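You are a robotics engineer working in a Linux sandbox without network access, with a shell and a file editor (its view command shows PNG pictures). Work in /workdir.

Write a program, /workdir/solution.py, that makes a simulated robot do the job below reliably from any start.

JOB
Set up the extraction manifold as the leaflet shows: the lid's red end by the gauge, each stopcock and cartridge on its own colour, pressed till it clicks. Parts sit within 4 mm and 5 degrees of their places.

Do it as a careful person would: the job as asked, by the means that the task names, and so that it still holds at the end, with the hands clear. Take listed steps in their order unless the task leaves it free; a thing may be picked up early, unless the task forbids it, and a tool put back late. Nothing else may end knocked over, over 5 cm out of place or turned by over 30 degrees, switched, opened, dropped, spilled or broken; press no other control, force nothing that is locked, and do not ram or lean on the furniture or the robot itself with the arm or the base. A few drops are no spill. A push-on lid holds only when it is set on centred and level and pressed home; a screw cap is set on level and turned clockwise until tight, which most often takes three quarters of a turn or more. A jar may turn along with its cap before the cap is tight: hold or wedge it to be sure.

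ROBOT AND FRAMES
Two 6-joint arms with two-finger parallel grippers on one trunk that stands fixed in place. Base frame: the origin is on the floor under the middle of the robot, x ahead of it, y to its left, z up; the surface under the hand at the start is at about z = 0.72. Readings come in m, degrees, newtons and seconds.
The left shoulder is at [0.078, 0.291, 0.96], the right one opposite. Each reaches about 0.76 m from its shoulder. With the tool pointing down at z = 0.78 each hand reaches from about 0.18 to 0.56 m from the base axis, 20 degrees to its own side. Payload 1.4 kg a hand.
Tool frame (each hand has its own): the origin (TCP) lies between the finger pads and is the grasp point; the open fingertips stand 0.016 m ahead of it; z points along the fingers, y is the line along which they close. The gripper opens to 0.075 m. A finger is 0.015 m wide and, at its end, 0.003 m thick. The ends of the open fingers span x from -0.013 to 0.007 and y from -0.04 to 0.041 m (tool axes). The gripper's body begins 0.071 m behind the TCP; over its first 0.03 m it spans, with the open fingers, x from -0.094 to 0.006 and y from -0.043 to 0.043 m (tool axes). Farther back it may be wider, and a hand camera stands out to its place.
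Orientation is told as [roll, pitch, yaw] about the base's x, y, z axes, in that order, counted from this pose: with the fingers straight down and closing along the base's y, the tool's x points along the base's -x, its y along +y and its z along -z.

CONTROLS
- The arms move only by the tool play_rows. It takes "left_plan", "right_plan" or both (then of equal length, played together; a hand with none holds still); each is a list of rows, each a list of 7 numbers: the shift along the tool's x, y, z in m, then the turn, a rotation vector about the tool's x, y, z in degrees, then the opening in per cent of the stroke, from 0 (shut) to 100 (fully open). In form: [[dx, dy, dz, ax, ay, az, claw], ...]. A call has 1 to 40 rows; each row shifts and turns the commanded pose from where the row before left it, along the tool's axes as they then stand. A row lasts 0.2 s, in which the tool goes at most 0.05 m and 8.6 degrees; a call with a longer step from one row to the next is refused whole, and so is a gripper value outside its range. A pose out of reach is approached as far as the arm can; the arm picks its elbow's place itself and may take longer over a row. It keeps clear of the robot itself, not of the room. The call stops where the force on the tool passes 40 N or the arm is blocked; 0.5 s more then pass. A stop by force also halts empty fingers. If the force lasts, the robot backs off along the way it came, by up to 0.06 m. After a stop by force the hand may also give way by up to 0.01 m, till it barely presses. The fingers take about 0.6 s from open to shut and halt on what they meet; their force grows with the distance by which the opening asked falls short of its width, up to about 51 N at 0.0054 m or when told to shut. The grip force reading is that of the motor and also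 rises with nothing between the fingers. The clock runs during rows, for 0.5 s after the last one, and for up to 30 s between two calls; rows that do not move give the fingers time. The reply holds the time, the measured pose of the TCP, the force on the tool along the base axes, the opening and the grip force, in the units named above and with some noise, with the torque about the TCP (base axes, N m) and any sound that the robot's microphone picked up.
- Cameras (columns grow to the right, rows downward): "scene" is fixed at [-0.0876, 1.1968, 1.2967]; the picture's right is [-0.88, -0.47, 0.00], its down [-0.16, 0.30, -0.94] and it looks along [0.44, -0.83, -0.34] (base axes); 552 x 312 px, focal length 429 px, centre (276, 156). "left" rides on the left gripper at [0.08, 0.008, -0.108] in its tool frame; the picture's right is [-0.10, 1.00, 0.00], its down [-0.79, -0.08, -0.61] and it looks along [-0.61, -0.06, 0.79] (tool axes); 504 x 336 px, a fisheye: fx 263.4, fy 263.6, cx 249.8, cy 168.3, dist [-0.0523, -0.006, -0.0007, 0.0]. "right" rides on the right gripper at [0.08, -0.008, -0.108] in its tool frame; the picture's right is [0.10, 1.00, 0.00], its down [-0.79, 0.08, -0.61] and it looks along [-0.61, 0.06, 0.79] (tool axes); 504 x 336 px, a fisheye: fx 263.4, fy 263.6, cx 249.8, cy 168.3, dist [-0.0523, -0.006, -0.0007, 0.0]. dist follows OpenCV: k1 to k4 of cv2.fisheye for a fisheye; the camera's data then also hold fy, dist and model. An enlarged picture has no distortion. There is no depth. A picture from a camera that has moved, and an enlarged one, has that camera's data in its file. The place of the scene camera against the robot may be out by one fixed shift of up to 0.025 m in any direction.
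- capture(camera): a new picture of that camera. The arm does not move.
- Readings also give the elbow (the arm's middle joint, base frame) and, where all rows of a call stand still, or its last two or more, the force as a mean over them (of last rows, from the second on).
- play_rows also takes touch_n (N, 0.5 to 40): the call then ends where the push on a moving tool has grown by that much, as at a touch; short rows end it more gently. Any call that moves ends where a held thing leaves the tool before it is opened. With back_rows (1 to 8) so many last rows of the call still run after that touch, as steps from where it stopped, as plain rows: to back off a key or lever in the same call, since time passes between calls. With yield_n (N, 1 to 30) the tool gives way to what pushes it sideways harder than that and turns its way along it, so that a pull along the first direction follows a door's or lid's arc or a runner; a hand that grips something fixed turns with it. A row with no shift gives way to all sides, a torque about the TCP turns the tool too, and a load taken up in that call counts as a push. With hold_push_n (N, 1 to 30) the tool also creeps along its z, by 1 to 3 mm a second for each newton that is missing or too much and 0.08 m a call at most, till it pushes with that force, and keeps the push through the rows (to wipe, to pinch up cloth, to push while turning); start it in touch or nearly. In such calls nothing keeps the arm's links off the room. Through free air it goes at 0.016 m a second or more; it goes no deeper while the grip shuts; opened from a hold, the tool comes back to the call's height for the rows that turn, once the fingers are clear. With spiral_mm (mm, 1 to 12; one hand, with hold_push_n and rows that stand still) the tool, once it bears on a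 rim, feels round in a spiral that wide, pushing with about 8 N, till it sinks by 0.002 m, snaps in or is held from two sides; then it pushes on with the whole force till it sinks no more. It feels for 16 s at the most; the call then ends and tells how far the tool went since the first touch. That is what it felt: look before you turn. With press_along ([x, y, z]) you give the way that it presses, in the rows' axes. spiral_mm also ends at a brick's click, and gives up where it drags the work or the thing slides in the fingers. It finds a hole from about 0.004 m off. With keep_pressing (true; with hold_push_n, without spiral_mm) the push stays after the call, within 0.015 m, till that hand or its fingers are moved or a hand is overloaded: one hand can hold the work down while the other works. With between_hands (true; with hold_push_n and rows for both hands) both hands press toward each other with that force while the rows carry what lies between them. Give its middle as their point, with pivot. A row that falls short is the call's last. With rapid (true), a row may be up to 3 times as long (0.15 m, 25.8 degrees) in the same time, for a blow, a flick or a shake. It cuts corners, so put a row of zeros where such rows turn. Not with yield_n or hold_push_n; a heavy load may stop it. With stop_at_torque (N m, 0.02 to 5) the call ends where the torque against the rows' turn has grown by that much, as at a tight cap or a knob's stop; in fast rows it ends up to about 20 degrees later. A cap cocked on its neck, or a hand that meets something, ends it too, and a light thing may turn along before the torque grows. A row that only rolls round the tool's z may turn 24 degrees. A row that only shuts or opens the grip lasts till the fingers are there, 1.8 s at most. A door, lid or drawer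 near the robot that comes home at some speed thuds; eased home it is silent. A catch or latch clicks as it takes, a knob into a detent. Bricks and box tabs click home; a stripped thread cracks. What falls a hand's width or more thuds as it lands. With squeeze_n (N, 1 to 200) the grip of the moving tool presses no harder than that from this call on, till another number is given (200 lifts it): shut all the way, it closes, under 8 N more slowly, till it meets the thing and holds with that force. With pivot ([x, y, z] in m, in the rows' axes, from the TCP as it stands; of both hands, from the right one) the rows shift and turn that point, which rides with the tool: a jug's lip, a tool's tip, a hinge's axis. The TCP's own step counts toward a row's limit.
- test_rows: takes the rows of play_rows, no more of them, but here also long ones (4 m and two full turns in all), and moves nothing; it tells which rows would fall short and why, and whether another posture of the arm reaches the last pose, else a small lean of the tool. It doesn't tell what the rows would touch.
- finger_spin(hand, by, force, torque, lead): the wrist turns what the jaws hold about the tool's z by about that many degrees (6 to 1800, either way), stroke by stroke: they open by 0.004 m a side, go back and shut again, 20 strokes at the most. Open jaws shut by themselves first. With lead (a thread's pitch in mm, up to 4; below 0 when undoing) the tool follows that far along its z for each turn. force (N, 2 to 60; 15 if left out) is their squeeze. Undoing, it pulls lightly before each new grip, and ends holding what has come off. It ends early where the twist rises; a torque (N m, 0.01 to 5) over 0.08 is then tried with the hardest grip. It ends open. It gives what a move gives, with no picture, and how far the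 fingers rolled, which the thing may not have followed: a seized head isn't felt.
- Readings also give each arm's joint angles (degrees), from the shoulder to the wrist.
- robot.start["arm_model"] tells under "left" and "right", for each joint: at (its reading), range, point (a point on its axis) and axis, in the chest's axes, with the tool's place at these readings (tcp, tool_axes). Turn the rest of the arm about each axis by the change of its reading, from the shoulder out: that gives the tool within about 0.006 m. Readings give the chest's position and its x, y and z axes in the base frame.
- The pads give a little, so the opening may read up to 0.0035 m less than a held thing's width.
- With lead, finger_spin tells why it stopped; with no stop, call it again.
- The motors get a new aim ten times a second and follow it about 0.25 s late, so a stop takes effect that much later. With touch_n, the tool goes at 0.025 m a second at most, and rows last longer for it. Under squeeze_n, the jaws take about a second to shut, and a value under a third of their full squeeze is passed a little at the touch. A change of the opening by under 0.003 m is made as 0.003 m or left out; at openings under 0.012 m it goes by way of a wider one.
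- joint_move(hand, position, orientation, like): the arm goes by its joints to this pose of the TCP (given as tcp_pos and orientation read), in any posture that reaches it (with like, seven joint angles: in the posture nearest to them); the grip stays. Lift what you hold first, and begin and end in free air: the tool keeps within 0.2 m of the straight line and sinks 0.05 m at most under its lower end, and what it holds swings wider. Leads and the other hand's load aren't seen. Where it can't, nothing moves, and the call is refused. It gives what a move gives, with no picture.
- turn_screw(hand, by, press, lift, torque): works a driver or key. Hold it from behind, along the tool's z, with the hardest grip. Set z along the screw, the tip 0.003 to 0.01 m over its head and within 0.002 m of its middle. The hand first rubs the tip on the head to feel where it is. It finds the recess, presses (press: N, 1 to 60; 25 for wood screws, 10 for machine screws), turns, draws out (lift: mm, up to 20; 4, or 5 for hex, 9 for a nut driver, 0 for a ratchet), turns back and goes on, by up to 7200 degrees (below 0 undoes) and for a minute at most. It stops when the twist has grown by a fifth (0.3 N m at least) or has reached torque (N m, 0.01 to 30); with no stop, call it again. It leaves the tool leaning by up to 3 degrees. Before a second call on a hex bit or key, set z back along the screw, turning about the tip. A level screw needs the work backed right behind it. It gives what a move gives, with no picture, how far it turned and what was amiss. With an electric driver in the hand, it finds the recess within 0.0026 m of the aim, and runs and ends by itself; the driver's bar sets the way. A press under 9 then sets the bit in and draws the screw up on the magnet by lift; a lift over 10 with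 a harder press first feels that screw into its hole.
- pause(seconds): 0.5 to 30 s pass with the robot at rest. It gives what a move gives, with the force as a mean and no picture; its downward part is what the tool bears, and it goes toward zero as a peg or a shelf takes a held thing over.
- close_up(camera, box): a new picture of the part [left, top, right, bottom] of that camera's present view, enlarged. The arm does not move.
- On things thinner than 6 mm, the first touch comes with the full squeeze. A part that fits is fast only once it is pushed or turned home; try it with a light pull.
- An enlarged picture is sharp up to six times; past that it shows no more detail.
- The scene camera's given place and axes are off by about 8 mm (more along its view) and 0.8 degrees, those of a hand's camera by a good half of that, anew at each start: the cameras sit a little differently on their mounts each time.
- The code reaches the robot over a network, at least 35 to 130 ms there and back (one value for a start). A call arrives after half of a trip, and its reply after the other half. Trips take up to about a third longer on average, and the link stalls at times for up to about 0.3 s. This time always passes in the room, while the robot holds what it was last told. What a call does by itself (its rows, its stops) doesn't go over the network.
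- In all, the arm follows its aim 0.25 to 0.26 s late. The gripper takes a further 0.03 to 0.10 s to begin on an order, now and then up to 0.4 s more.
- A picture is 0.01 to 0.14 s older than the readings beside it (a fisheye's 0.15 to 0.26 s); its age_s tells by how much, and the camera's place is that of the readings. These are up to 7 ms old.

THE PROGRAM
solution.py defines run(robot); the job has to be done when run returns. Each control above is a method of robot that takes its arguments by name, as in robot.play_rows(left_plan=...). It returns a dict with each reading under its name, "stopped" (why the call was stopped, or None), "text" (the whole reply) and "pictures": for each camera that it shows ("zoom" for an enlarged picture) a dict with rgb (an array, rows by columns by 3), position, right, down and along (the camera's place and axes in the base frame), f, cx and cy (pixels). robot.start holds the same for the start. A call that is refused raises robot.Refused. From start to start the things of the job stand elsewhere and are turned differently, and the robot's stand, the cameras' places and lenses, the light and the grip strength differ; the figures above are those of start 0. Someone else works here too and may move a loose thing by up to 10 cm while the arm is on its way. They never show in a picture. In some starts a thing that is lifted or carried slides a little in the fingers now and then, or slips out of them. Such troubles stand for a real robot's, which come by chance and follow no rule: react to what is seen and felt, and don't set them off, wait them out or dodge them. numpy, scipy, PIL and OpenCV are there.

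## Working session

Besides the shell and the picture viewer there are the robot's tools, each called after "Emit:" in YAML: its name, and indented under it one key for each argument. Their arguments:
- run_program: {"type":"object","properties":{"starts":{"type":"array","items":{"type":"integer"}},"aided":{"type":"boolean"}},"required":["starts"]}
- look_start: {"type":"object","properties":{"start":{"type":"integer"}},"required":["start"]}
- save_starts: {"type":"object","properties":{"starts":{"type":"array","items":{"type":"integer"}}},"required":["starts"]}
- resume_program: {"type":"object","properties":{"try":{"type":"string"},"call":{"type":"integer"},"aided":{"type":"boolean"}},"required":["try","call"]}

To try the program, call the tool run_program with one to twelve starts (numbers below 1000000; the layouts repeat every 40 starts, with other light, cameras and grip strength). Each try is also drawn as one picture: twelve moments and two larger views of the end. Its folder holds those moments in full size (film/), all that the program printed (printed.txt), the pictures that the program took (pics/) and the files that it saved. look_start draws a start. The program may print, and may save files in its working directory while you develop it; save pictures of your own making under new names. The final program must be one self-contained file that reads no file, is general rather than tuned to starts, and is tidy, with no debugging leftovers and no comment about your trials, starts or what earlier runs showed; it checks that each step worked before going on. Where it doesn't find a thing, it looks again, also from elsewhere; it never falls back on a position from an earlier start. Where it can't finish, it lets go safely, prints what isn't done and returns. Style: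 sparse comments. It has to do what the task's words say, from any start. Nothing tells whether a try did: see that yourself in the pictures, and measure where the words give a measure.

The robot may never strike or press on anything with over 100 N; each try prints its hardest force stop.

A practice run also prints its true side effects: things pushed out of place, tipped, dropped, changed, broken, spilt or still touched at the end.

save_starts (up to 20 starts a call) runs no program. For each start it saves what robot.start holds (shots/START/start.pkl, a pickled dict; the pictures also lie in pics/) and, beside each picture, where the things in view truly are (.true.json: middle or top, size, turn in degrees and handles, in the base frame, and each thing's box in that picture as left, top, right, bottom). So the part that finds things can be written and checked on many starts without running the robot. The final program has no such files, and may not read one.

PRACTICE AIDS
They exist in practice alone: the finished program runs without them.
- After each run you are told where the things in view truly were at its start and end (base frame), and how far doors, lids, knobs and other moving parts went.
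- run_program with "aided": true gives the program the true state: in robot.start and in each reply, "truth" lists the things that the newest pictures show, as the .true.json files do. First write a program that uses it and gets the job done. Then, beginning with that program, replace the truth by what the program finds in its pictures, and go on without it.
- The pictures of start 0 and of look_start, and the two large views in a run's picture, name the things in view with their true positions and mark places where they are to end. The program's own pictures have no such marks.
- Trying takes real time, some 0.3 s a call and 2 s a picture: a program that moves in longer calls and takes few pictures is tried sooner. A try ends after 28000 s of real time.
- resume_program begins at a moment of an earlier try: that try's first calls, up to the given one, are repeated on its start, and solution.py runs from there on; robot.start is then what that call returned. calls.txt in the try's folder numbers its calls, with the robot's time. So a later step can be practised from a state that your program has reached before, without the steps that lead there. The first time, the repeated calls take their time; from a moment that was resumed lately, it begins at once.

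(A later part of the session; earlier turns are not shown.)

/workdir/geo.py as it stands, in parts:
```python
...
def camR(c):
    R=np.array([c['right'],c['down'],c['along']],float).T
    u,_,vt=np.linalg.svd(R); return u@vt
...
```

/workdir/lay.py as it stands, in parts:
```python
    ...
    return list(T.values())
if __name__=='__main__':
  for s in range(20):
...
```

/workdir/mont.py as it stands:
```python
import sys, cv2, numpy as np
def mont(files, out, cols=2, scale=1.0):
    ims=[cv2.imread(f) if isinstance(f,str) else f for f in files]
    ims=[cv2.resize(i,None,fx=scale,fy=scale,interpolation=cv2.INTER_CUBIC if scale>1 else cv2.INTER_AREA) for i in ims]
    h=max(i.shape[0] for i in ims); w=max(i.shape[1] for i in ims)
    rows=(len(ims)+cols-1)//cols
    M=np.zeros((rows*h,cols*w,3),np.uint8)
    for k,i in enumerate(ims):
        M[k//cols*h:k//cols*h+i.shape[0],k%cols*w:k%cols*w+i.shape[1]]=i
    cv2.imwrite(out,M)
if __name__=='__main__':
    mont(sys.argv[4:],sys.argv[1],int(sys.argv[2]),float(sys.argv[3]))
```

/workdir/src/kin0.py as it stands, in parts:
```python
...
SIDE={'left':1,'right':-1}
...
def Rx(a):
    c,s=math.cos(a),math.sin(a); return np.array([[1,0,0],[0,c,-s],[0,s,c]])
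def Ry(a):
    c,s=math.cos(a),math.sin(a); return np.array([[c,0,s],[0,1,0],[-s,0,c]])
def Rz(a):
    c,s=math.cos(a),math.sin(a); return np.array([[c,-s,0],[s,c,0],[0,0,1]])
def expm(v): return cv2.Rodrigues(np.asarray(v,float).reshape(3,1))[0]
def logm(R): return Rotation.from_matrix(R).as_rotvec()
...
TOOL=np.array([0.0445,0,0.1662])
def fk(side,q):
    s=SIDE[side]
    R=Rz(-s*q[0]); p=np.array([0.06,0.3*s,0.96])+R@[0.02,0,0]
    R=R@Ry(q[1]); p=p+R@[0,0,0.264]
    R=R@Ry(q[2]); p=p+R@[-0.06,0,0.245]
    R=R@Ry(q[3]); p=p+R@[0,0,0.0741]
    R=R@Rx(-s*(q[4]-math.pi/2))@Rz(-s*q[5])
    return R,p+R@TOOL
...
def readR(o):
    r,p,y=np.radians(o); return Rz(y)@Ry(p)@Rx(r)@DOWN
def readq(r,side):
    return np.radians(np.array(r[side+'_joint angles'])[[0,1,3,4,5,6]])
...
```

Emit:
run_program:
  starts: [0]
  aided: true

```text
start 0: the program ran to its end; ended at 351 s after 162 calls; force stops 0; side effects: none; picture: runs/004_start0/film.png
truly, at the start (base frame, m): vacuum tank middle [0.518, 0.132, 0.779], turned 0.0 degrees; vial carrier middle [0.533, 0.354, 0.753], turned -98.0 degrees; collection vial middle [0.32, 0.447, 0.773], turned -79.0 degrees; collection vial middle [0.328, 0.408, 0.773], turned -79.0 degrees; collection vial middle [0.335, 0.369, 0.773], turned -79.0 degrees; collection vial middle [0.343, 0.329, 0.773], turned -79.0 degrees; collection vial middle [0.351, 0.29, 0.773], turned -79.0 degrees; collection vial middle [0.358, 0.251, 0.773], turned -79.0 degrees; manifold lid middle [0.638, -0.128, 0.736], turned 140.0 degrees; red stopcock middle [0.407, -0.112, 0.728], turned -39.0 degrees; orange stopcock middle [0.329, 0.094, 0.728], turned -88.0 degrees; yellow stopcock middle [0.386, -0.321, 0.728], turned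 159.0 degrees; green stopcock middle [0.365, -0.105, 0.749], turned -90.0 degrees; blue stopcock middle [0.302, -0.007, 0.728], turned 24.0 degrees; purple stopcock middle [0.413, -0.228, 0.728], turned -49.0 degrees; red cartridge middle [0.468, -0.028, 0.763], turned -89.0 degrees
truly, at the end (base frame, m): vacuum tank middle [0.518, 0.132, 0.779], turned 0.0 degrees; vial carrier middle [0.533, 0.354, 0.753], turned -98.0 degrees; collection vial middle [0.32, 0.447, 0.773], turned -79.0 degrees; collection vial middle [0.328, 0.408, 0.773], turned -79.0 degrees; collection vial middle [0.335, 0.369, 0.773], turned -79.0 degrees; collection vial middle [0.343, 0.329, 0.773], turned -79.0 degrees; collection vial middle [0.351, 0.29, 0.773], turned -79.0 degrees; collection vial middle [0.358, 0.251, 0.773], turned -79.0 degrees; manifold lid middle [0.638, -0.128, 0.736], turned 140.0 degrees; red stopcock middle [0.407, -0.112, 0.728], turned -39.0 degrees; orange stopcock middle [0.329, 0.094, 0.728], turned -88.0 degrees; yellow stopcock middle [0.386, -0.321, 0.728], turned 159.0 degrees; green stopcock middle [0.365, -0.105, 0.749], turned -90.0 degrees; blue stopcock middle [0.302, -0.007, 0.728], turned 24.0 degrees; purple stopcock middle [0.413, -0.228, 0.728], turned -49.0 degrees; red cartridge middle [0.468, -0.028, 0.763], turned -89.0 degrees
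[ 0.1 -0.7 -0.7] [ 0.2  0.8 -0.2 -1.   0.6  0.8] [3.3, 4.6, 2.2] 1.77 2.15 14.2 []
right 3 None [ 1.6  1.4 -3.6] [0.3 1.3 0.1] [-0.7  0.2 -0.6  1.3 -1.4  0.9] [2.1, 3.0, -0.1] 6.2 2.38 20.1 []
right 4 None [-0.5 -1.6  0.8] [-0.4 -0.8  0.6] [ 0.2 -0.9  1.3 -1.1  0.5 -0.9] [-3.8, -4.1, -1.9] 3.6 1.61 23.7 []
right 5 None [ 4.2 -2.8  4.1] [ 0.4 -1.4  0.5] [-0.3 -1.3  1.2 -1.2  0.5 -0.9] [-3.1, -3.3, -1.6] 4.24 2.09 27.0 []
right 6 None [ 0.6  5.3 -9.3] [ 0.7  0.7 -0.5] [ 0.2  1.7 -1.1 -0.2 -1.   0.5] [5.2, 4.5, 0.3] 4.68 2.18 32.4 []
right 7 None [ 1.  -1.6 -1.9] [-1.1  0.4  0.6] [ 0.2  0.8 -0.9  1.1  0.9 -1.1] [4.0, -0.2, 2.2] 6.71 2.04 39.6 []
right 8 None [-2.2 -3.3 -4.1] [ 1.4  0.4 -1.2] [-0.6 -0.7  1.1 -0.7 -1.2  0.7] [-1.2, -4.4, -2.6] 7.88 1.96 46.4 []
right 9 None [-5.1 -5.8  2.3] [-1.4  0.2  0.8] [ 0.3 -1.2  1.4  0.6  0.6 -0.9] [-4.2, -4.4, -1.2] 4.49 1.83 50.9 []
right 10 None [1.6 2.5 4.3] [ 3.5 -0.  -0.7] [-0.3 -1.7 -0.  -1.5 -1.2  0.2] [0.2, 0.3, 2.1] 4.88 1.99 55.1 []
right 11 None [-0.6 -2.8  3.5] [-0.4 -0.7 -0.8] [-0.2 -1.   0.9 -0.6  0.6  0.6] [-6.9, -1.7, -3.7] 3.49 1.62 58.8 []
left 0 None [-3.2 -0.9 -1.4] [-1.   0.5 -0.5] [-0.1 -0.8  1.2 -0.6 -1.2 -0.5] [-3.7, 3.2, -3.3] 4.2 1.55 178.3 []
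left 1 None [ 1.5 -1.3 -6.2] [-0.5  1.2  0.5] [-0.3  1.3 -0.9  0.8 -1.   0.8] [4.1, -2.8, 1.1] 3.33 1.7 182.3 []
left 2 None [-0.   0.4 -0.8] [ 1.   0.8 -0.3] [ 0.2  0.8 -0.7  0.8  0.6 -0.6] [4.7, -2.4, 1.3] 3.15 2.09 186.1 []
left 3 None [-2.7  0.6 -9.1] [ 0.3  1.4 -0.8] [-0.3  0.7  1.1 -0.9 -1.  -0.8] [1.0, 1.1, -2.9] 5.27 1.63 190.1 []
left 4 None [-3.7  0.1 -2.9] [0.6 0.7 0.5] [ 0.2 -0.5  1.1 -0.5  1.   0.7] [-2.8, -4.2, -1.2] 5.83 1.64 195.2 []
left 5 None [-2.3  0.1 -0.2] [-1.   0.9 -0.4] [ 0.  -1.1  0.8 -0.6 -1.3 -0.6] [-1.4, 5.4, -0.3] 4.46 2.65 199.8 []
left 6 None [1.5 0.4 4.2] [ 0.3 -0.8 -1.1] [ 0.2 -1.   1.  -0.8  1.  -0.8] [-3.9, 4.2, -0.6] 3.62 1.84 202.6 []
left 7 None [-1.  -4.6 -5.8] [-0.6  1.1  0.4] [ 0.3  1.2 -1.1  0.9 -1.3  1. ] [1.8, -4.3, 0.8] 2.72 1.79 204.9 []
left 8 None [ 0.9 -0.1 -3.4] [ 1.3  0.3 -0.6] [ 0.3  1.  -0.8  0.7  0.6 -0.7] [3.0, -3.5, 0.7] 7.46 2.02 210.9 []
left 9 None [-2.8  1.  -1.4] [ 0.2 -0.1  0.7] [ 0.1 -0.7  1.3 -0.9  0.6  0.6] [-6.3, -2.2, -1.7] 5.56 1.62 215.0 []
left 10 None [-2.6  0.6 -1.5] [ 1.  -0.6 -1. ] [ 0.4 -0.8  0.9 -0.5  1.  -0.6] [-5.4, -2.0, -1.0] 4.58 1.5 219.6 []
left 11 None [-3.   0.2  0.4] [-0.9  0.6 -0.6] [-0.1 -1.1  1.3 -1.1 -1.1 -0.8] [-3.1, 5.3, -3.3] 3.34 1.94 223.2 []
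524.7595458030701
```

```bash
ls /workdir/runs/* /workdir | head -40
```

```text
/workdir:
geo.py
lay.py
mont.py
pics
runs
shots
solution.py
src
start0
t1.py
t2.py
v

/workdir/runs/002_start1:
pics

/workdir/runs/003_start0:
calls.txt
film
film.png
pics
printed.txt
solution.py

/workdir/runs/004_start0:
calls.txt
film
film.png
log.pkl
pics
printed.txt
solution.py
```

```bash
cd /workdir; head -c 2600 runs/004_start0/printed.txt; p=runs/004_start0/pics; ls $p | head -12; python3 mont.py v/a.png 3 1.0 $p/00[1-6]_right.png $p/04[1-6]_left.png
```

```text
right 0 None [-0.9 -0.2 -4.1] [-0.6  0.9  1. ] [ 0.3  1.  -0.6  0.8  1.1 -0.7] [2.4, -2.4, -0.6] 5.72 2.94 7.6 []
time_s: 7.6
left_tcp_pos: [0.2815, 0.5203, 1.0815]
left_orientation: [0.2, -23.3, 45.2]
left_ft_force: [1.5, 1.4, -2.4]
left_mean force: [0.69, 0.5, -1.91]
left_ft_torque: [-0.01, 0.0, 0.0]
left_finger_gap: 0.075
left_gripper_force: 0.1
left_joint angles: [-44.7, 0.9, 0.0, 80.6, 75.2, 90.4, 0.5]
left_elbow: [0.0771, 0.3166, 1.2239]
right_tcp_pos: [0.3104, -0.2674, 0.9549]
right_orientation: [32.8, 49.7, -67.9]
right_ft_force: [2.4, -2.4, -0.6]
right_mean force: [2.58, -2.74, -0.17]
right_ft_torque: [-0.05, 0.04, 0.08]
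right_finger_gap: 0.075
right_gripper_force: 0.1
right_joint angles: [-30.1, 9.5, 0.0, 127.5, 60.9, 34.8, 43.9]
right_elbow: [0.115, -0.3322, 1.2201]
right joints allow a turn about the tool's z of: [70.0, -180.0]
chest position: [0.0001, 0.0, 0.96]
chest axes: [[1.0, 0.0, 0.0], [0.0, 1.0, 0.0], [0.0, 0.0, 1.0]]
taken
dict_keys(['stopped', 'text', 'taken', 'truth', 'pictures'])
right 1 None [-3.   0.1  2.7] [0.7 0.3 0.8] [ 0.  -0.9  0.8 -0.3 -1.  -0.6] [-4.2, -4.7, -2.4] 4.42 1.69 12.2 []
right 2 None [ 5.2  3.9 -3.2] [ 0.1 -0.7 -0.7] [ 0.2  0.8 -0.2 -1.   0.6  0.8] [3.3, 4.6, 2.2] 1.77 2.15 14.2 []
right 3 None [ 1.6  1.4 -3.6] [0.3 1.3 0.1] [-0.7  0.2 -0.6  1.3 -1.4  0.9] [2.1, 3.0, -0.1] 6.2 2.38 20.1 []
right 4 None [-0.5 -1.6  0.8] [-0.4 -0.8  0.6] [ 0.2 -0.9  1.3 -1.1  0.5 -0.9] [-3.8, -4.1, -1.9] 3.6 1.61 23.7 []
right 5 None [ 4.2 -2.8  4.1] [ 0.4 -1.4  0.5] [-0.3 -1.3  1.2 -1.2  0.5 -0.9] [-3.1, -3.3, -1.6] 4.24 2.09 27.0 []
right 6 None [ 0.6  5.3 -9.3] [ 0.7  0.7 -0.5] [ 0.2  1.7 -1.1 -0.2 -1.   0.5] [5.2, 4.5, 0.3] 4.68 2.18 32.4 []
right 7 None [ 1.  -1.6 -1.9] [-1.1  0.4  0.6] [ 0.2  0.8 -0.9  1.1  0.9 -1.1] [4.0, -0.2, 2.2] 6.71 2.04 39.6 []
right 8 None [-2.2 -3.3 -4.1] [ 1.4  0.4 -1.2] [-0.6 -0.7  1.1 -0.7 -1.2  0.7] [-1.2, -4.4, -2.6] 7.88 1.96 46.4 []
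right 9 None [-5.1 -5.8  2.3] [-1.4  0.2  0.8] [ 0.3 -1.2  1.4  0.6  0.6 -0.9] [-4.2, -4.4, -1.2] 4.49 1.83 50.9 []
right 10 None [1.6 2.5 4.3] [ 3.5 -0.  -0.7] [-0.3 -1.7 -0.  -1.5 -1.2  0.2] [0.2, 0.3, 2.1] 4.88 1.99 55.1 []
right 11 None [-0.6 -2.8  3.5] [-0.4 -0.7 -0.8] [-0.2 -1.   0.9 -0.6  0.6  0.6] [-6.9, -1.7, -3.7] 3.49 1.62 58.8 []
left 0 None [-3.2 -0.9 -1.4] [-1.   0.5 -0.5] [-0.1 -0.8  1.2 -0.6 -1.2 -0.5] [-3.7, 3.2, -3.3] 4.2 1.55 178.3 []
left 1 None [ 1.5 -1.3 -6.2] [-0.5  1.2  0.5] [-0.3  1.3 -0.9  0.8 -1.   0.8] [4.1, -2.8, 1.1] 3.33 1.7 182.3 []
left 2 None [-0.   0.4 -0.8] [ 1.   0.8 -0.3] [ 0.2  0.8 -0.7  0.8  0.6 -0.6] [4.7, -2.4, 1.3] 3.15 000_left.json
000_left.png
000_right.json
000_right.png
000_scene.json
000_scene.png
004_right.json
004_right.png
006_right.json
006_right.png
009_right.json
009_right.png[ WARN:0@0.024] global loadsave.cpp:275 findDecoder imread_('runs/004_start0/pics/04[1-6]_left.png'): can't open/read file: check file path/integrity
Traceback (most recent call last):
  File "/workdir/mont.py", line 12, in <module>
    mont(sys.argv[4:],sys.argv[1],int(sys.argv[2]),float(sys.argv[3]))
    ~~~~^^^^^^^^^^^^^^^^^^^^^^^^^^^^^^^^^^^^^^^^^^^^^^^^^^^^^^^^^^^^^^
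  File "/workdir/mont.py", line 4, in mont
    ims=[cv2.resize(i,None,fx=scale,fy=scale,interpolation=cv2.INTER_CUBIC if scale>1 else cv2.INTER_AREA) for i in ims]
         ~~~~~~~~~~^^^^^^^^^^^^^^^^^^^^^^^^^^^^^^^^^^^^^^^^^^^^^^^^^^^^^^^^^^^^^^^^^^^^^^^^^^^^^^^^^^^^^^^
cv2.error: OpenCV(4.12.0) /io/opencv/modules/imgproc/src/resize.cpp:4208: error: (-215:Assertion failed) !ssize.empty() in function 'resize'
```

View /workdir/v/a.png

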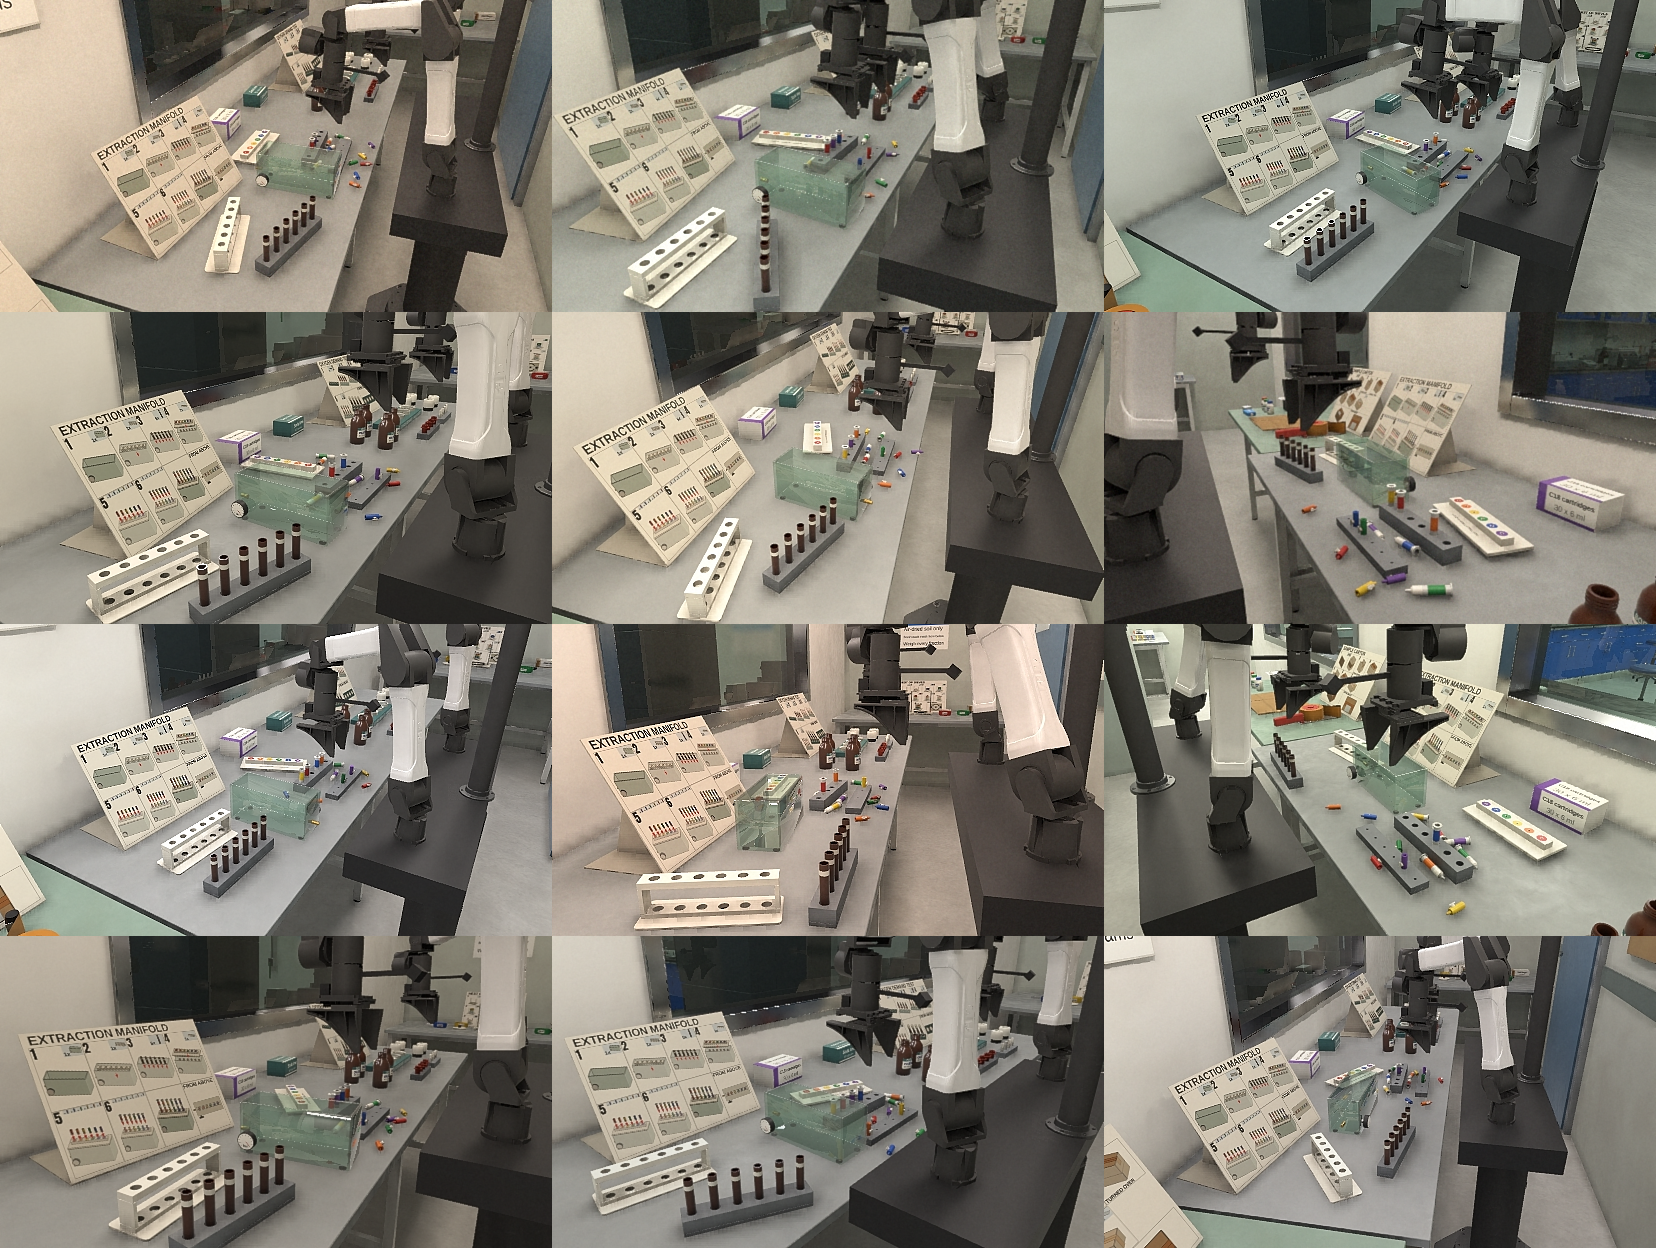

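```bash
cd /workdir; python3 -c "
import pickle,cv2
from mont import mont
L=pickle.load(open('runs/004_start0/log.pkl','rb'))
mont([l['pic']['rgb'][:,:,::-1].copy() for l in L[0:6]+L[40:46]],'v/a.png',3,1.0)
print([ (t['name']) for t in L[3]['truth']] if isinstance(L[3]['truth'],list) else L[3]['truth'])
import collections
N=collections.Counter(t['name'] for l in L for t in (l['truth'] if isinstance(l['truth'],list) else l['truth']['things']))
print(N)
" | cut -c1-1500
```

```text
['vacuum tank', 'vial carrier', 'collection vial', 'collection vial', 'collection vial', 'collection vial', 'collection vial', 'collection vial', 'manifold lid', 'red stopcock', 'orange stopcock', 'yellow stopcock', 'green stopcock', 'blue stopcock', 'purple stopcock', 'red cartridge']
Counter({'collection vial': 480, 'vacuum tank': 80, 'vial carrier': 80, 'manifold lid': 80, 'red stopcock': 80, 'orange stopcock': 80, 'yellow stopcock': 80, 'green stopcock': 80, 'blue stopcock': 80, 'purple stopcock': 80, 'red cartridge': 80})
```

View /workdir/v/a.png

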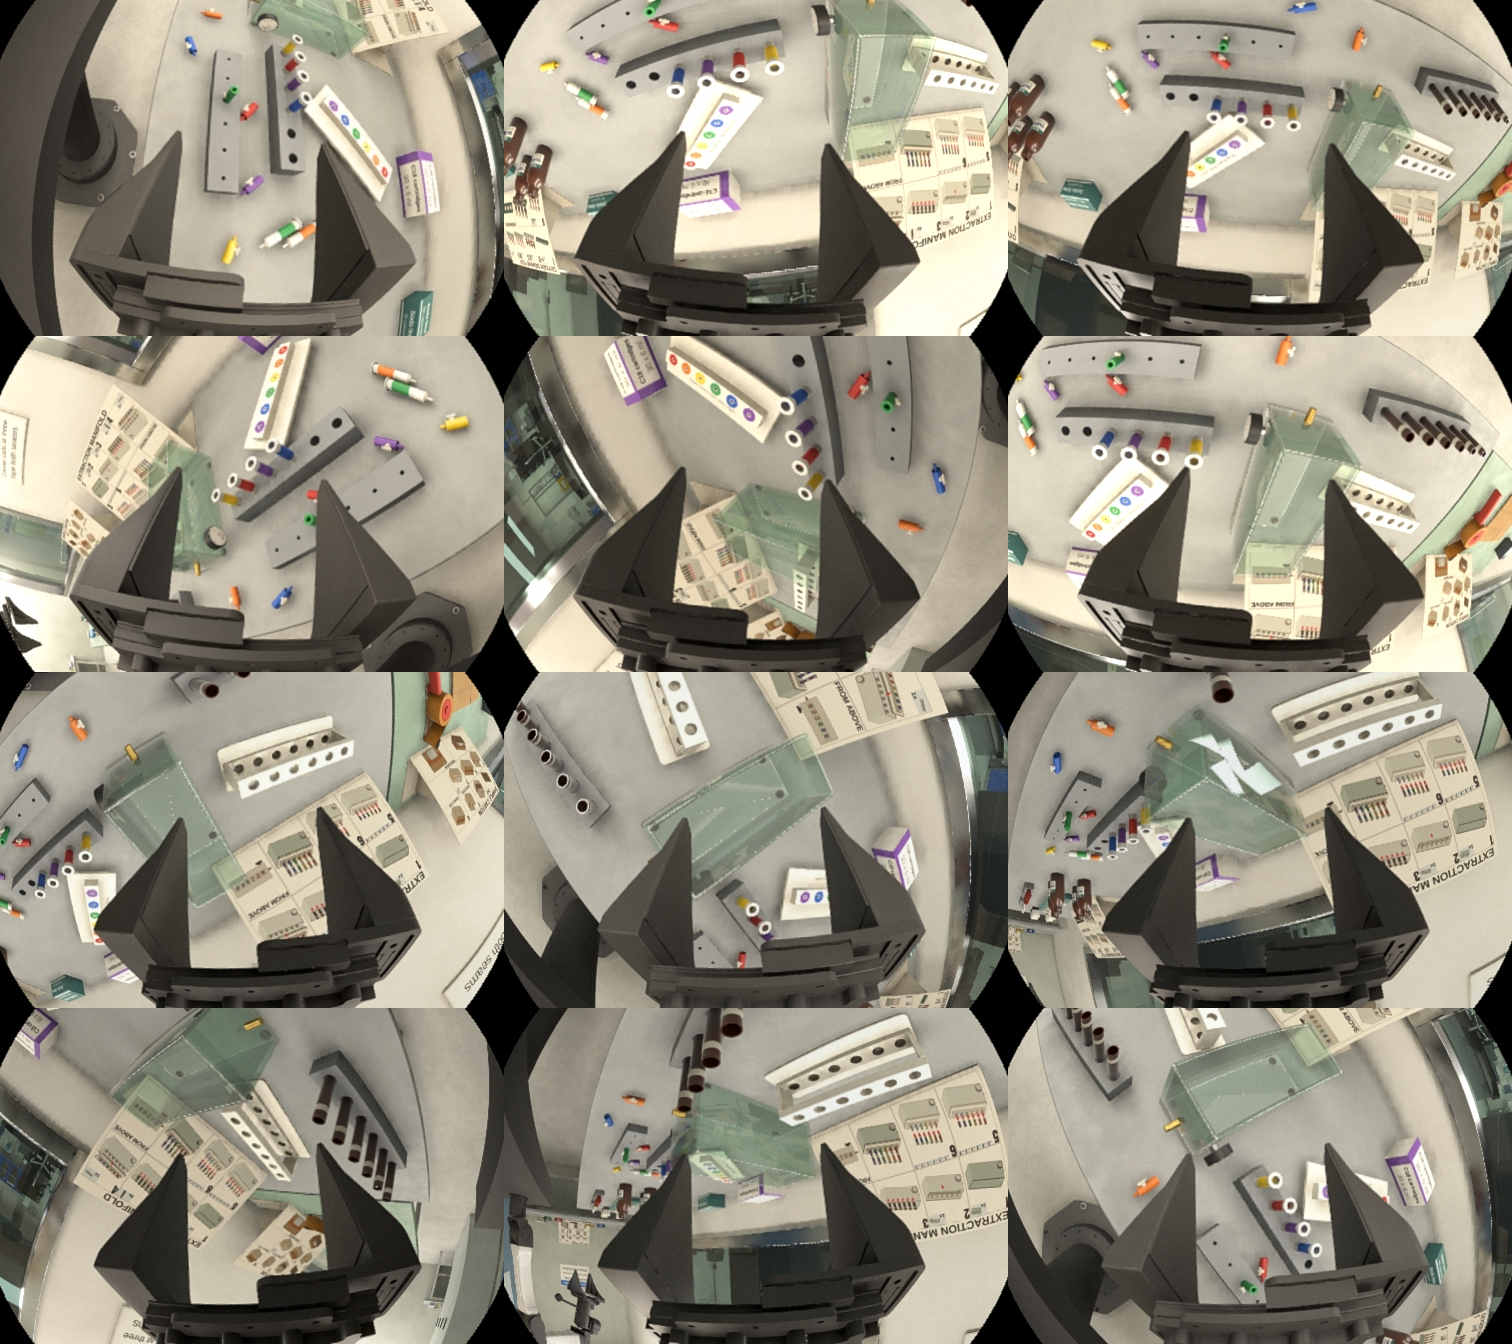

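```bash
cd /workdir; cat > ba.py <<'EOF'
import sys; sys.path.insert(0,'src')
from kin0 import *
from geo import camR, proj
import scipy.sparse as sp
from scipy.sparse.linalg import spsolve
def rays(c,uv):
    x=(uv[:,0]-c['cx'])/c['f']; y=(uv[:,1]-c['cy'])/c.get('fy',c['f'])
    if c.get('model')!='fisheye':
        v=np.c_[x,y,np.ones(len(x))]; return v/np.linalg.norm(v,axis=1)[:,None]
    td=np.hypot(x,y)+1e-12; th=td.copy(); k=c['dist']
    for _ in range(8): th=td/(1+k[0]*th**2+k[1]*th**4+k[2]*th**6)
    return np.c_[np.sin(th)*x/td,np.sin(th)*y/td,np.cos(th)]
def feats(L):
    sift=cv2.SIFT_create(1500,contrastThreshold=0.02); F=[]
    masks={}
    for side in SIDE:
        ims=[l['pic']['rgb'].max(2) for l in L if l['side']==side]
        if ims: masks[side]=cv2.erode((np.percentile(ims,80,axis=0)>120).astype(np.uint8),np.ones((7,7)))
    for l in L:
        g=cv2.cvtColor(l['pic']['rgb'],cv2.COLOR_RGB2GRAY)
        g=cv2.resize(g,None,fx=2,fy=2,interpolation=cv2.INTER_CUBIC)
        k,d=sift.detectAndCompute(g,cv2.resize(masks[l['side']],None,fx=2,fy=2))
        uv=(np.array([x.pt for x in k])-0.25+0.5)/2
        d=np.sqrt(d/d.sum(1,keepdims=True))
        F.append((rays(l['pic'],uv),d,uv))
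    return F
def tri(P,V):
    A=np.eye(3)-V[:,:,None]*V[:,None,:]
    return np.linalg.solve(A.sum(0)+1e-9*np.eye(3),np.einsum('nij,nj->i',A,P))
def skew(v):
    K=np.zeros(v.shape[:-1]+(3,3)); K[...,0,1]=-v[...,2];K[...,0,2]=v[...,1];K[...,1,0]=v[...,2];K[...,1,2]=-v[...,0];K[...,2,0]=-v[...,1];K[...,2,1]=v[...,0]; return K
def solve(L):
    F=feats(L); n=len(L)
    R0=np.array([camR(l['pic']) for l in L]); p0=np.array([l['pic']['position'] for l in L])
    M={}
    for i in range(n):
        for j in range(i):
            S=F[i][1]@F[j][1].T
            b=S.argmax(1); s2=np.partition(S,-2,axis=1)
            ok=(np.sqrt(2-2*s2[:,-1]+1e-6)<0.8*np.sqrt(2-2*s2[:,-2]+1e-6))&(S.argmax(0)[b]==np.arange(len(b)))
            a=np.nonzero(ok)[0]; b=b[ok]
            if len(a)<15: continue
            u=F[i][0][a];v=F[j][0][b]
            E,m=cv2.findEssentialMat(u[:,:2]/u[:,2:],v[:,:2]/v[:,2:],np.eye(3),cv2.USAC_MAGSAC,0.999,0.005)
            if m is None or m.sum()<15: continue
            m=m.ravel()>0
            U=u@R0[i].T;V=v@R0[j].T;t=p0[i]-p0[j];t/=np.linalg.norm(t)
            m&=np.abs(np.cross(U,V)@t)<0.2
            M[i,j]=(a[m],b[m])
    print('pairs',len(M))
    R=R0.copy();p=p0.copy()
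    for rnd,thr in enumerate([0.2,0.02,0.005]):
        par={}
        def find(x):
            while par.setdefault(x,x)!=x: par[x]=par[par[x]]; x=par[x]
            return x
        for (i,j),(a,b) in M.items():
            U=F[i][0][a]@R[i].T;V=F[j][0][b]@R[j].T;t=p[i]-p[j];t/=np.linalg.norm(t)
            m=np.abs(np.cross(U,V)@t)<thr
            for x,y in zip(a[m],b[m]): par[find((i,x))]=find((j,y))
        T={}
        for x in list(par): T.setdefault(find(x),[]).append(x)
        ci=[];pi=[];ob=[];X=[];uv=[]
        for t in T.values():
            c=[x[0] for x in t]
            if len(c)<3 or len(set(c))<len(c): continue
            u=np.array([F[i][0][k] for i,k in t]); V=np.einsum('nij,nj->ni',R[c],u)
            x=tri(p[c],V); d=x-p[c]; r=np.linalg.norm(d,axis=1)
            if r.min()<0.1 or r.max()>2.5 or np.median(np.linalg.norm(d/r[:,None]-V,axis=1))>thr or (V@V.T).min()>0.995: continue
            ci+=c;pi+=[len(X)]*len(c);ob+=list(u);X.append(x);uv+=[F[i][2][k] for i,k in t]
        ci=np.array(ci);pi=np.array(pi);ob=np.array(ob);X=np.array(X);m=len(ci)
        for it in range(15):
            d=X[pi]-p[ci];r=np.linalg.norm(d,axis=1);u=d/r[:,None];V=np.einsum('nij,nj->ni',R[ci],ob)
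            e=u-V;en=np.linalg.norm(e,axis=1);sg=max(0.0015,thr*0.6**it);w=1/np.sqrt(1+(en/sg)**2)/sg
            Jx=(np.eye(3)-u[:,:,None]*u[:,None,:])/r[:,None,None]
            B=np.concatenate([skew(V),-Jx,Jx],2)*w[:,None,None]
            cols=np.concatenate([ci[:,None]*6+np.arange(6),6*n+pi[:,None]*3+np.arange(3)],1)
            J=sp.csr_matrix((B.ravel(),(np.repeat(np.arange(3*m),9),np.repeat(cols,3,0).ravel())),shape=(3*m,6*n+3*len(X)))
            pr=np.r_[np.tile([1/.1**2]*3+[1/.02**2]*3,n),np.ones(3*len(X))*1e-1]
            e0=np.r_[np.concatenate([np.r_[logm(R[i]@R0[i].T),p[i]-p0[i]] for i in range(n)]),np.zeros(3*len(X))]
            H=(J.T@J+sp.diags(pr)).tocsc(); g=J.T@(e*w[:,None]).ravel()+pr*e0
            dx=-spsolve(H,g)
            for i in range(n): R[i]=expm(dx[6*i:6*i+3])@R[i]; p[i]+=dx[6*i+3:6*i+6]
            X+=dx[6*n:].reshape(-1,3)
        print(len(X),m,np.median(en)*263,np.bincount(ci[en<0.004],minlength=n))
    return dict(R=R,p=p,X=X,ci=ci,pi=pi,ob=ob,en=en,R0=R0,p0=p0,uv=np.array(uv))
if __name__=='__main__':
    L=pickle.load(open(sys.argv[1]+'/log.pkl','rb'))
    o=solve(L); pickle.dump(o,open(sys.argv[1]+'/ba.pkl','wb'))
EOF
time python3 ba.py runs/004_start0
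cat > t3.py <<'EOF'
from ba import *
np.set_printoptions(precision=1,suppress=True,linewidth=200)
L=pickle.load(open('runs/004_start0/log.pkl','rb')); o=pickle.load(open('runs/004_start0/ba.pkl','rb'))
for i,l in enumerate(L):
    s=l['side'];Rr=readR(l['r'][s+'_orientation']);pr=np.array(l['r'][s+'_tcp_pos'])
    D=o['R'][i]@o['R0'][i].T
    pt=o['p'][i]+D@(pr-o['p0'][i])
    if i%2==0: print(s[0],np.degrees(readq(l['r'],s)),'w',np.degrees(logm(D)),'t',np.degrees(Rr.T@logm(D)),'cam',(o['p'][i]-o['p0'][i])*1e3,'tcp',(pt-pr)*1e3,Rr.T@(o['p0'][i]-pr)*1e3)
EOF
python3 t3.py
```

```text
pairs 2175
2571 16060 0.2819568166478521 [178 218 241 205 175 200  34 204 100 172 233 108 143 190 107 167 220 196
 254 195 118 124 147 118 159 223 113 216 150 121 131 125 145  72 130 191
 260 121 127 177 230  99 145 149 132 142 170 156 123 167 138 209 189 163
 200 180 119 183 129 240 136 151 234 128 202 176 131 105 224 180 106 204
 214 118 159  43 200 188 116 222]
2500 16934 0.24617349401454086 [205 240 281 243 179 220  34 242 120 193 229 118 169 228 120 147 257 213
 286 218 127 133 148 115 184 232 127 208 174 135 146 139 154  94 155 199
 289 140 126 190 274 110 202 164 167 154 218 210 141 209 158 198 241 176
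 247 227 145 204 152 260 119 187 302 136 219 238 190 135 274 161 116 252
 258 142 195  51 249 211 150 258]
2590 18199 0.2346451477771335 [219 270 308 281 194 236  37 278 137 214 254 128 189 265 121 166 283 248
 302 253 157 170 168 127 209 247 141 240 189 147 173 145 165 107 162 225
 317 154 148 213 307 113 229 191 206 158 263 235 159 233 175 219 278 192
 287 272 170 225 159 283 133 214 339 154 243 277 231 161 305 189 136 288
 309 147 234  58 290 238 170 294]
r [-30.1   9.5 127.5  60.9  34.8  43.9] w [-0.2  0.4  0.5] t [ 0.6 -0.1 -0. ] cam [ 0.2 -2.9 -5.5] tcp [-0.9 -3.  -6. ] [  79.7   -6.8 -108. ]
r [41.6 14.2 80.  74.9 96.1 37.1] w [-1.1 -1.  -1.3] t [ 1.4 -1.   1. ] cam [ 0.4  3.8 -2.9] tcp [ 2.3 -0.2 -1.5] [  78.6   -8.3 -108. ]
r [ 40.5   4.2 115.9  28.1 110.7 -36.4] w [-0.1 -1.6 -0.7] t [ 1.7 -0.   0.4] cam [-1.7  1.7 -1.3] tcp [1.2 0.6 0.7] [  79.6   -8.7 -107.9]
r [ 36.6  38.8  71.7  79.4 119.8 -95.2] w [ 0.3 -2.3 -0.8] t [1.2 1.  1.9] cam [-7.9 -1.8 -1.4] tcp [-2.9 -0.5 -2.9] [  80.5   -8.7 -108.1]
r [ 49.4  -1.5 120.7  53.7 121.4 -81.7] w [ 0.5 -1.7 -1. ] t [1.  1.  1.5] cam [-6.8 -3.8 -2.5] tcp [-2.4 -2.8 -2.1] [  80.7   -8.7 -107.8]
r [ 69.6  33.3  92.3  60.9 146.1 -32.2] w [ 0.7 -2.3 -0.6] t [1.6 0.9 1.7] cam [-2.4 -0.7 -7.1] tcp [ 2.1 -0.2 -3.7] [  80.3   -8.8 -107.2]
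r [  7.7   2.7 115.6  47.   67.1 -51.1] w [-0.8 -0.6 -1. ] t [1.2 0.4 0.5] cam [-2.9  1.2  0.3] tcp [-0.5 -0.5 -0.7] [  79.5   -8.6 -107.8]
r [ 25.8  36.2  78.1  46.2 112.4 -73.8] w [-0.1 -1.5 -0.9] t [1.3 0.7 1. ] cam [-3.  -0.2 -2.6] tcp [ 0.9 -1.  -1.6] [  80.4   -8.5 -107.3]
r [ 68.1   0.7 121.7  50.2 132.8 -49.5] w [ 0.4 -2.  -0.9] t [1.4 1.1 1.2] cam [-5.7 -0.6 -4.5] tcp [-1.  -0.5 -2.5] [  80.6   -8.4 -107.3]
r [35.  12.2 86.6 64.6 89.7 19.7] w [-1.1 -0.9 -1.4] t [ 1.6 -0.7  0.9] cam [-0.4  3.7 -2.4] tcp [ 2.  -0.3 -1.7] [  78.9   -8.3 -108.7]
r [  -0.1   -0.1   96.9   61.9   67.8 -108.4] w [ 0.4 -0.7 -1.4] t [1.  0.5 1.1] cam [-7.3 -1.  -1.4] tcp [-3.8 -0.4 -0.7] [  80.4   -8.8 -107.9]
r [ -7.2 -11.6 117.4  63.4  72.3 -48.6] w [-0.6 -0.7 -1.4] t [ 1.3 -0.2  1. ] cam [-2.9  1.1 -0.7] tcp [-0.  -1.4 -0.7] [  79.3   -8.9 -107.9]
r [  24.7   10.1  105.2   26.6   86.9 -100.5] w [ 0.2 -0.7 -1.4] t [0.6 1.  1. ] cam [-6.3 -0.1 -2.4] tcp [-2.9  0.1 -2. ] [  80.7   -8.5 -107.4]
r [   4.2    1.   123.3   23.8   76.7 -109.3] w [ 0.6 -0.6 -1.2] t [0.8 0.4 1.1] cam [-6.  -0.  -2.8] tcp [-3.   0.7 -1.6] [  80.7   -9.1 -107.9]
r [ -5.8  14.  124.3  14.4  24.5 105. ] w [-0.4  0.5  0.1] t [ 0.3 -0.5  0.3] cam [ 1.8  0.3 -2.5] tcp [ 0.8 -0.4 -3.3] [  79.7   -6.5 -108.1]
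r [ 41.7 -26.9 144.9  43.5 121.7 -56.1] w [ 0.2 -1.8 -0.8] t [1.5 0.4 1.1] cam [-5.5 -0.8 -4.4] tcp [-1.4 -1.  -2.5] [  80.2   -8.8 -107.3]
r [ 43.    8.   90.9  67.2 105.8 111.1] w [-0.6 -0.4 -1. ] t [ 0.  -1.   0.7] cam [ 2.6 -4.4 -3.4] tcp [ 1.8 -6.6 -2.1] [  79.5   -6.9 -108.3]
r [-6.6 27.4 98.9 57.  39.5 65.6] w [-0.7  0.8 -0.1] t [ 0.6 -0.6  0.6] cam [ 1.1 -0.7 -3.8] tcp [-0.6 -2.3 -4.7] [  79.7   -6.8 -108.3]
r [-13.6  10.1 103.1  60.7  57.2 -12.7] w [-0.9 -0.1 -0.8] t [ 1.  -0.4  0.4] cam [ 1.  -0.3 -1.2] tcp [ 1.9 -2.7 -1.9] [  78.7   -7.7 -108.1]
r [ 48.1 -32.2 152.8  20.6 129.1 -52.2] w [ 0.1 -1.5 -0.8] t [1.5 0.5 0.6] cam [-2.2 -0.3 -2.9] tcp [ 0.6 -1.4 -0.5] [  80.1   -8.4 -107.5]
l [ 27.9  21.7  79.1  76.5 116.5  11.6] w [-0.5  0.1  2.5] t [ 0.2  1.  -2.3] cam [ 0.3 -3.7  2.8] tcp [-0.3 -0.1  2.6] [  80.5    8.1 -108.5]
l [ 12.1 -10.5 129.1  27.8  89.3 -20.7] w [-1.   1.3  1.9] t [ 0.4  0.9 -2.3] cam [-2.  -1.9  0.7] tcp [-1.2  0.8 -0.7] [  80.3    7.8 -108.4]
l [-26.3  -1.5 121.2  48.1  55.4 -71.5] w [-1.7  1.6  2.4] t [ 0.5 -0.2 -3.3] cam [-2.5 -3.8  0.7] tcp [ 0.4 -1.7  1.4] [  79.8    7.7 -108.3]
l [ 48.7  36.7  82.7  77.  134.   -2.2] w [-0.2 -1.2  2. ] t [-0.1  0.8 -2.2] cam [-0.7 -0.4 -0.9] tcp [1.3 2.2 0.9] [  80.5    7.8 -108.6]
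l [ 36.2   2.3 119.   29.7  96.2  71.4] w [-0.3  1.5  1.7] t [-1.2  0.6 -2. ] cam [ 3.  -1.9  3. ] tcp [ 0.3  1.1 -0.1] [  80.     8.  -108.6]
l [-5.4 22.  95.4 67.1 62.7 29.3] w [-0.3  1.5  2. ] t [ 0.   0.6 -2.5] cam [ 5.8 -2.9  6.8] tcp [ 3.2 -1.2  5.1] [  80.5    8.2 -108.4]
l [-30.6   8.7 133.9  62.1  28.9  27.5] w [-1.3  2.3  0.8] t [-0.   0.7 -2.6] cam [8.9 2.2 7.9] tcp [5.5 0.8 6.3] [  80.5    8.9 -108.1]
l [  7.1 -23.8 127.1  37.4 102.2 -80.9] w [-2.1  0.3  1.7] t [ 0.6 -0.4 -2.6] cam [-2.3  2.1 -3.2] tcp [-0.7  1.1 -1.2] [  80.     8.  -108.4]
l [ 21.1  44.4  51.3  76.5  93.9 -35.6] w [-0.2  0.9  2.9] t [ 0.7  0.7 -2.9] cam [-1.5 -1.   2.9] tcp [0.3 1.5 2.3] [  80.4    7.6 -108.4]
l [ 65.7 -10.1 159.9   2.7 153.8 -78.6] w [-1.3 -0.3  0.9] t [ 0.2  0.2 -1.6] cam [ 3.4  6.5 -1.7] tcp [ 4.5  5.5 -0.5] [  80.1    7.8 -108.2]
l [ 24.8  -1.9 113.   31.7  78.5  85.5] w [-0.5  2.3  1.8] t [-1.4  0.1 -2.6] cam [ 6.4 -0.8  4.8] tcp [2.2 1.6 0.8] [  80.     7.8 -108.6]
l [ -2.2   2.7 120.3  22.5  80.2 105.1] w [-1.8  1.   1.5] t [-0.8  0.4 -2.4] cam [6.1 0.8 5.1] tcp [ 2.5 -1.2  2.3] [  79.8    8.  -108.6]
l [ 11.3  -8.7 119.5  43.2 101.   23.1] w [-1.6  0.9  2.4] t [-0.   1.2 -2.8] cam [ 1.4 -3.2  3.6] tcp [-0.5  0.2  1.2] [  80.3    8.  -108.2]
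l [ 45.6  -5.1 124.5  49.  143.  -47.6] w [-1.2 -0.8  1.8] t [ 0.4  0.5 -2.2] cam [-2.1  4.7 -1.8] tcp [-0.1  5.2 -0.2] [  80.5    8.  -108.6]
l [  2.5  21.7  85.7  62.   87.4 -37.9] w [-0.8  1.1  3. ] t [ 0.8  0.5 -3.2] cam [-2.  -1.7  3.7] tcp [-0.5  1.   3.1] [  80.2    8.1 -108.3]
l [ 21.4  32.6  58.9  75.9 105.1  77.3] w [-0.5  0.7  2.7] t [-1.1  0.3 -2.6] cam [ 6.7 -3.4  4.9] tcp [ 2.  -0.5  3.3] [  79.4    8.7 -108.6]
l [-22.3 -28.8 137.4  46.9  65.5  96.4] w [-2.3  0.9  1.6] t [-0.7  0.8 -2.7] cam [5.1 2.3 5.8] tcp [ 1.9 -1.4  3.5] [  79.5    7.8 -108.5]
l [-13.   17.   91.6  53.3  62.3 -82.7] w [-1.6  1.7  2.6] t [ 0.5 -0.2 -3.4] cam [-3.5  0.9  0.4] tcp [0.1 1.6 2.1] [  79.7    7.7 -108.8]
l [  5.3 -26.  134.2  35.9  89.5 -67.5] w [-1.7  0.8  1.7] t [ 0.7 -0.2 -2.4] cam [-1.8  0.8 -2.3] tcp [-0.3  0.9 -0.8] [  80.     7.4 -108.7]
l [  5.4  -7.9 119.2  39.5  75.3  80.4] w [-1.4  1.7  2. ] t [-0.8  0.5 -2.8] cam [ 5.2 -0.   5.7] tcp [0.9 0.4 2.3] [  80.     7.7 -108.2]
real	4m6.920s
user	5m53.873s
sys	0m4.558s
```

```bash
cd /workdir; cat > t4.py <<'EOF'
from ba import *
from scipy.optimize import least_squares
np.set_printoptions(precision=2,suppress=True,linewidth=200)
run=sys.argv[1] if len(sys.argv)>1 else 'runs/004_start0'
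L=pickle.load(open(run+'/log.pkl','rb')); o=pickle.load(open(run+'/ba.pkl','rb'))
def chain(side,q):
    s=SIDE[side]; O=[];A=[]
    p=np.array([0.06,0.3*s,0.96]);O.append(p);A.append([0,0,-s])
    R=Rz(-s*q[0]); p=p+R@[0.02,0,0];O.append(p);A.append(R[:,1])
    R=R@Ry(q[1]); p=p+R@[0,0,0.264];O.append(p);A.append(R[:,1])
    R=R@Ry(q[2]); p=p+R@[-0.06,0,0.245];O.append(p);A.append(R[:,1])
    R=R@Ry(q[3]); p=p+R@[0,0,0.0741];O.append(p);A.append(-s*R[:,0])
    R=R@Rx(-s*(q[4]-math.pi/2));O.append(p);A.append(-s*R[:,2])
    R=R@Rz(-s*q[5])
    return np.array(O),np.array(A,float),R,p+R@TOOL
def grav(side,q):
    O,A,R,p=chain(side,q)
    ms=[(1,1.4,(O[1]+O[2])/2),(2,1.0,(O[2]+O[3])/2),(3,0.45,(O[3]+O[4])/2),(4,0.4,O[4]+R@[0,0,.02]),(5,0.7,O[4]+R@[0.005,0,.075])]
    return np.array([sum(np.cross(c-O[j],[0,0,-9.81*m])@A[j] for k,m,c in ms if k>=j) for j in range(6)])
Q=[];G=[];S=[];RC=[]
for l in L:
    s=l['side'];Rr=readR(l['r'][s+'_orientation']);pr=np.array(l['r'][s+'_tcp_pos'])
    q=readq(l['r'],s); Q.append(q);G.append(grav(s,q));S.append(l['qc']-q)
Q=np.array(Q);G=np.array(G);S=np.array(S)
sd=np.array([l['side'] for l in L])
MR={s:Rotation.from_matrix([readR(l['r'][s+'_orientation']).T@o['R0'][i] for i,l in enumerate(L) if l['side']==s]).mean().as_matrix() for s in SIDE}
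good=np.bincount(o['ci'][o['en']<0.004],minlength=len(L))>60
def fit(feat,name,show=False):
    nf=feat.shape[2]; k=6*nf+6
    def res(x,raw=False):
        g=x[-7:];Rg=expm(g[:3]);E=[]
        for i,l in enumerate(L):
            s=l['side'];y=x[:k] if s=='left' else x[k:2*k]
            dq=(feat[i]*y[:6*nf].reshape(nf,6).T).sum(1)
            R,p=fk(s,Q[i]+dq);Rn,pn=fk(s,Q[i]); p=p+np.array(l['r'][s+'_tcp_pos'])-pn
            pc=p+R@(np.array([.08,.008*SIDE[s],-.108])+y[-3:]);Rc=R@expm(y[-6:-3])@MR[s]
            E.append(np.r_[logm(Rg@o['R'][i]@Rc.T),(1+g[6])*Rg@(o['p'][i]-[.35,0,1])+[.35,0,1]+g[3:6]-pc])
        E=np.array(E)
        if raw: return E
        return np.r_[(E[good]/[.002,.002,.002,.0007,.0007,.0007]).ravel(),x/0.05]
    r=least_squares(res,np.zeros(2*k+7),loss='soft_l1',max_nfev=6);E=res(r.x,True)
    print(name,'rms deg',np.degrees(E[good,:3].std(0)),'mm',E[good,3:].std(0)*1e3)
    for j,s in enumerate(SIDE):
        y=r.x[j*k:(j+1)*k]; print(s,np.degrees(y[:6*nf]).reshape(nf,6),'mount',np.degrees(y[-6:-3]),y[-3:]*1e3)
    print('gauge',np.degrees(r.x[-7:-4]),r.x[-4:]*1e3)
    return E
one=np.ones_like(Q)
if __name__=='__main__':
  print(G.std(0),G.mean(0))
  fit(np.stack([one],2),'off')
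  fit(np.stack([one,G],2),'off+g')
  E=fit(np.stack([one,G,np.tanh(G/0.05),np.sign(S)],2),'off+g+sg+fr')
EOF
time python3 t4.py
```

```text
[0.   2.39 0.5  0.38 0.27 0.01] [ 0.    6.51  5.26  0.38 -0.02  0.  ]
off rms deg [0.37 0.51 0.39] mm [2.07 1.57 1.95]
left [[-0.57  0.12  0.06  0.31 -0.16  0.7 ]] mount [-0.    0.14 -0.68] [ 0.06 -2.75 -2.35]
right [[-0.26 -0.09  0.04 -0.19  0.49  0.29]] mount [ 0.5  -0.01  0.28] [-2.61  2.31  2.93]
gauge [0.13 0.11 0.24] [ 0.32  1.07 -1.13 -1.56]
off+g rms deg [0.36 0.47 0.39] mm [1.87 1.69 2.41]
left [[-0.55  0.04 -0.    0.25 -0.17  0.71]
 [ 0.    0.04  0.02  0.08 -0.01 -0.  ]] mount [ 0.01  0.13 -0.69] [ 0.24 -2.81 -2.67]
right [[-0.26 -0.09  0.02 -0.21  0.49  0.3 ]
 [-0.   -0.04  0.07 -0.09 -0.03  0.01]] mount [ 0.49 -0.02  0.28] [-3.04  1.79  3.09]
gauge [0.15 0.15 0.24] [ 0.2   0.92 -1.65 -1.47]
off+g+sg+fr rms deg [0.35 0.45 0.38] mm [1.72 1.68 2.37]
left [[-0.54  0.04 -0.01  0.23 -0.16  0.69]
 [ 0.    0.05 -0.    0.07 -0.02 -0.  ]
 [ 0.    0.04 -0.01  0.15 -0.02 -0.01]
 [-0.03 -0.06  0.01  0.06 -0.01 -0.  ]] mount [-0.01  0.14 -0.67] [ 0.38 -2.97 -2.43]
right [[-0.27 -0.08  0.02 -0.19  0.47  0.31]
 [ 0.   -0.03  0.08 -0.07 -0.02  0.  ]
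 [ 0.   -0.08  0.02 -0.13 -0.13  0.08]
 [-0.03  0.    0.02 -0.06 -0.09 -0.15]] mount [ 0.46 -0.03  0.3 ] [-2.97  1.44  2.74]
gauge [0.16 0.15 0.25] [ 0.43  0.8  -1.65 -1.51]
real	0m5.143s
user	0m5.787s
sys	0m0.091s
```

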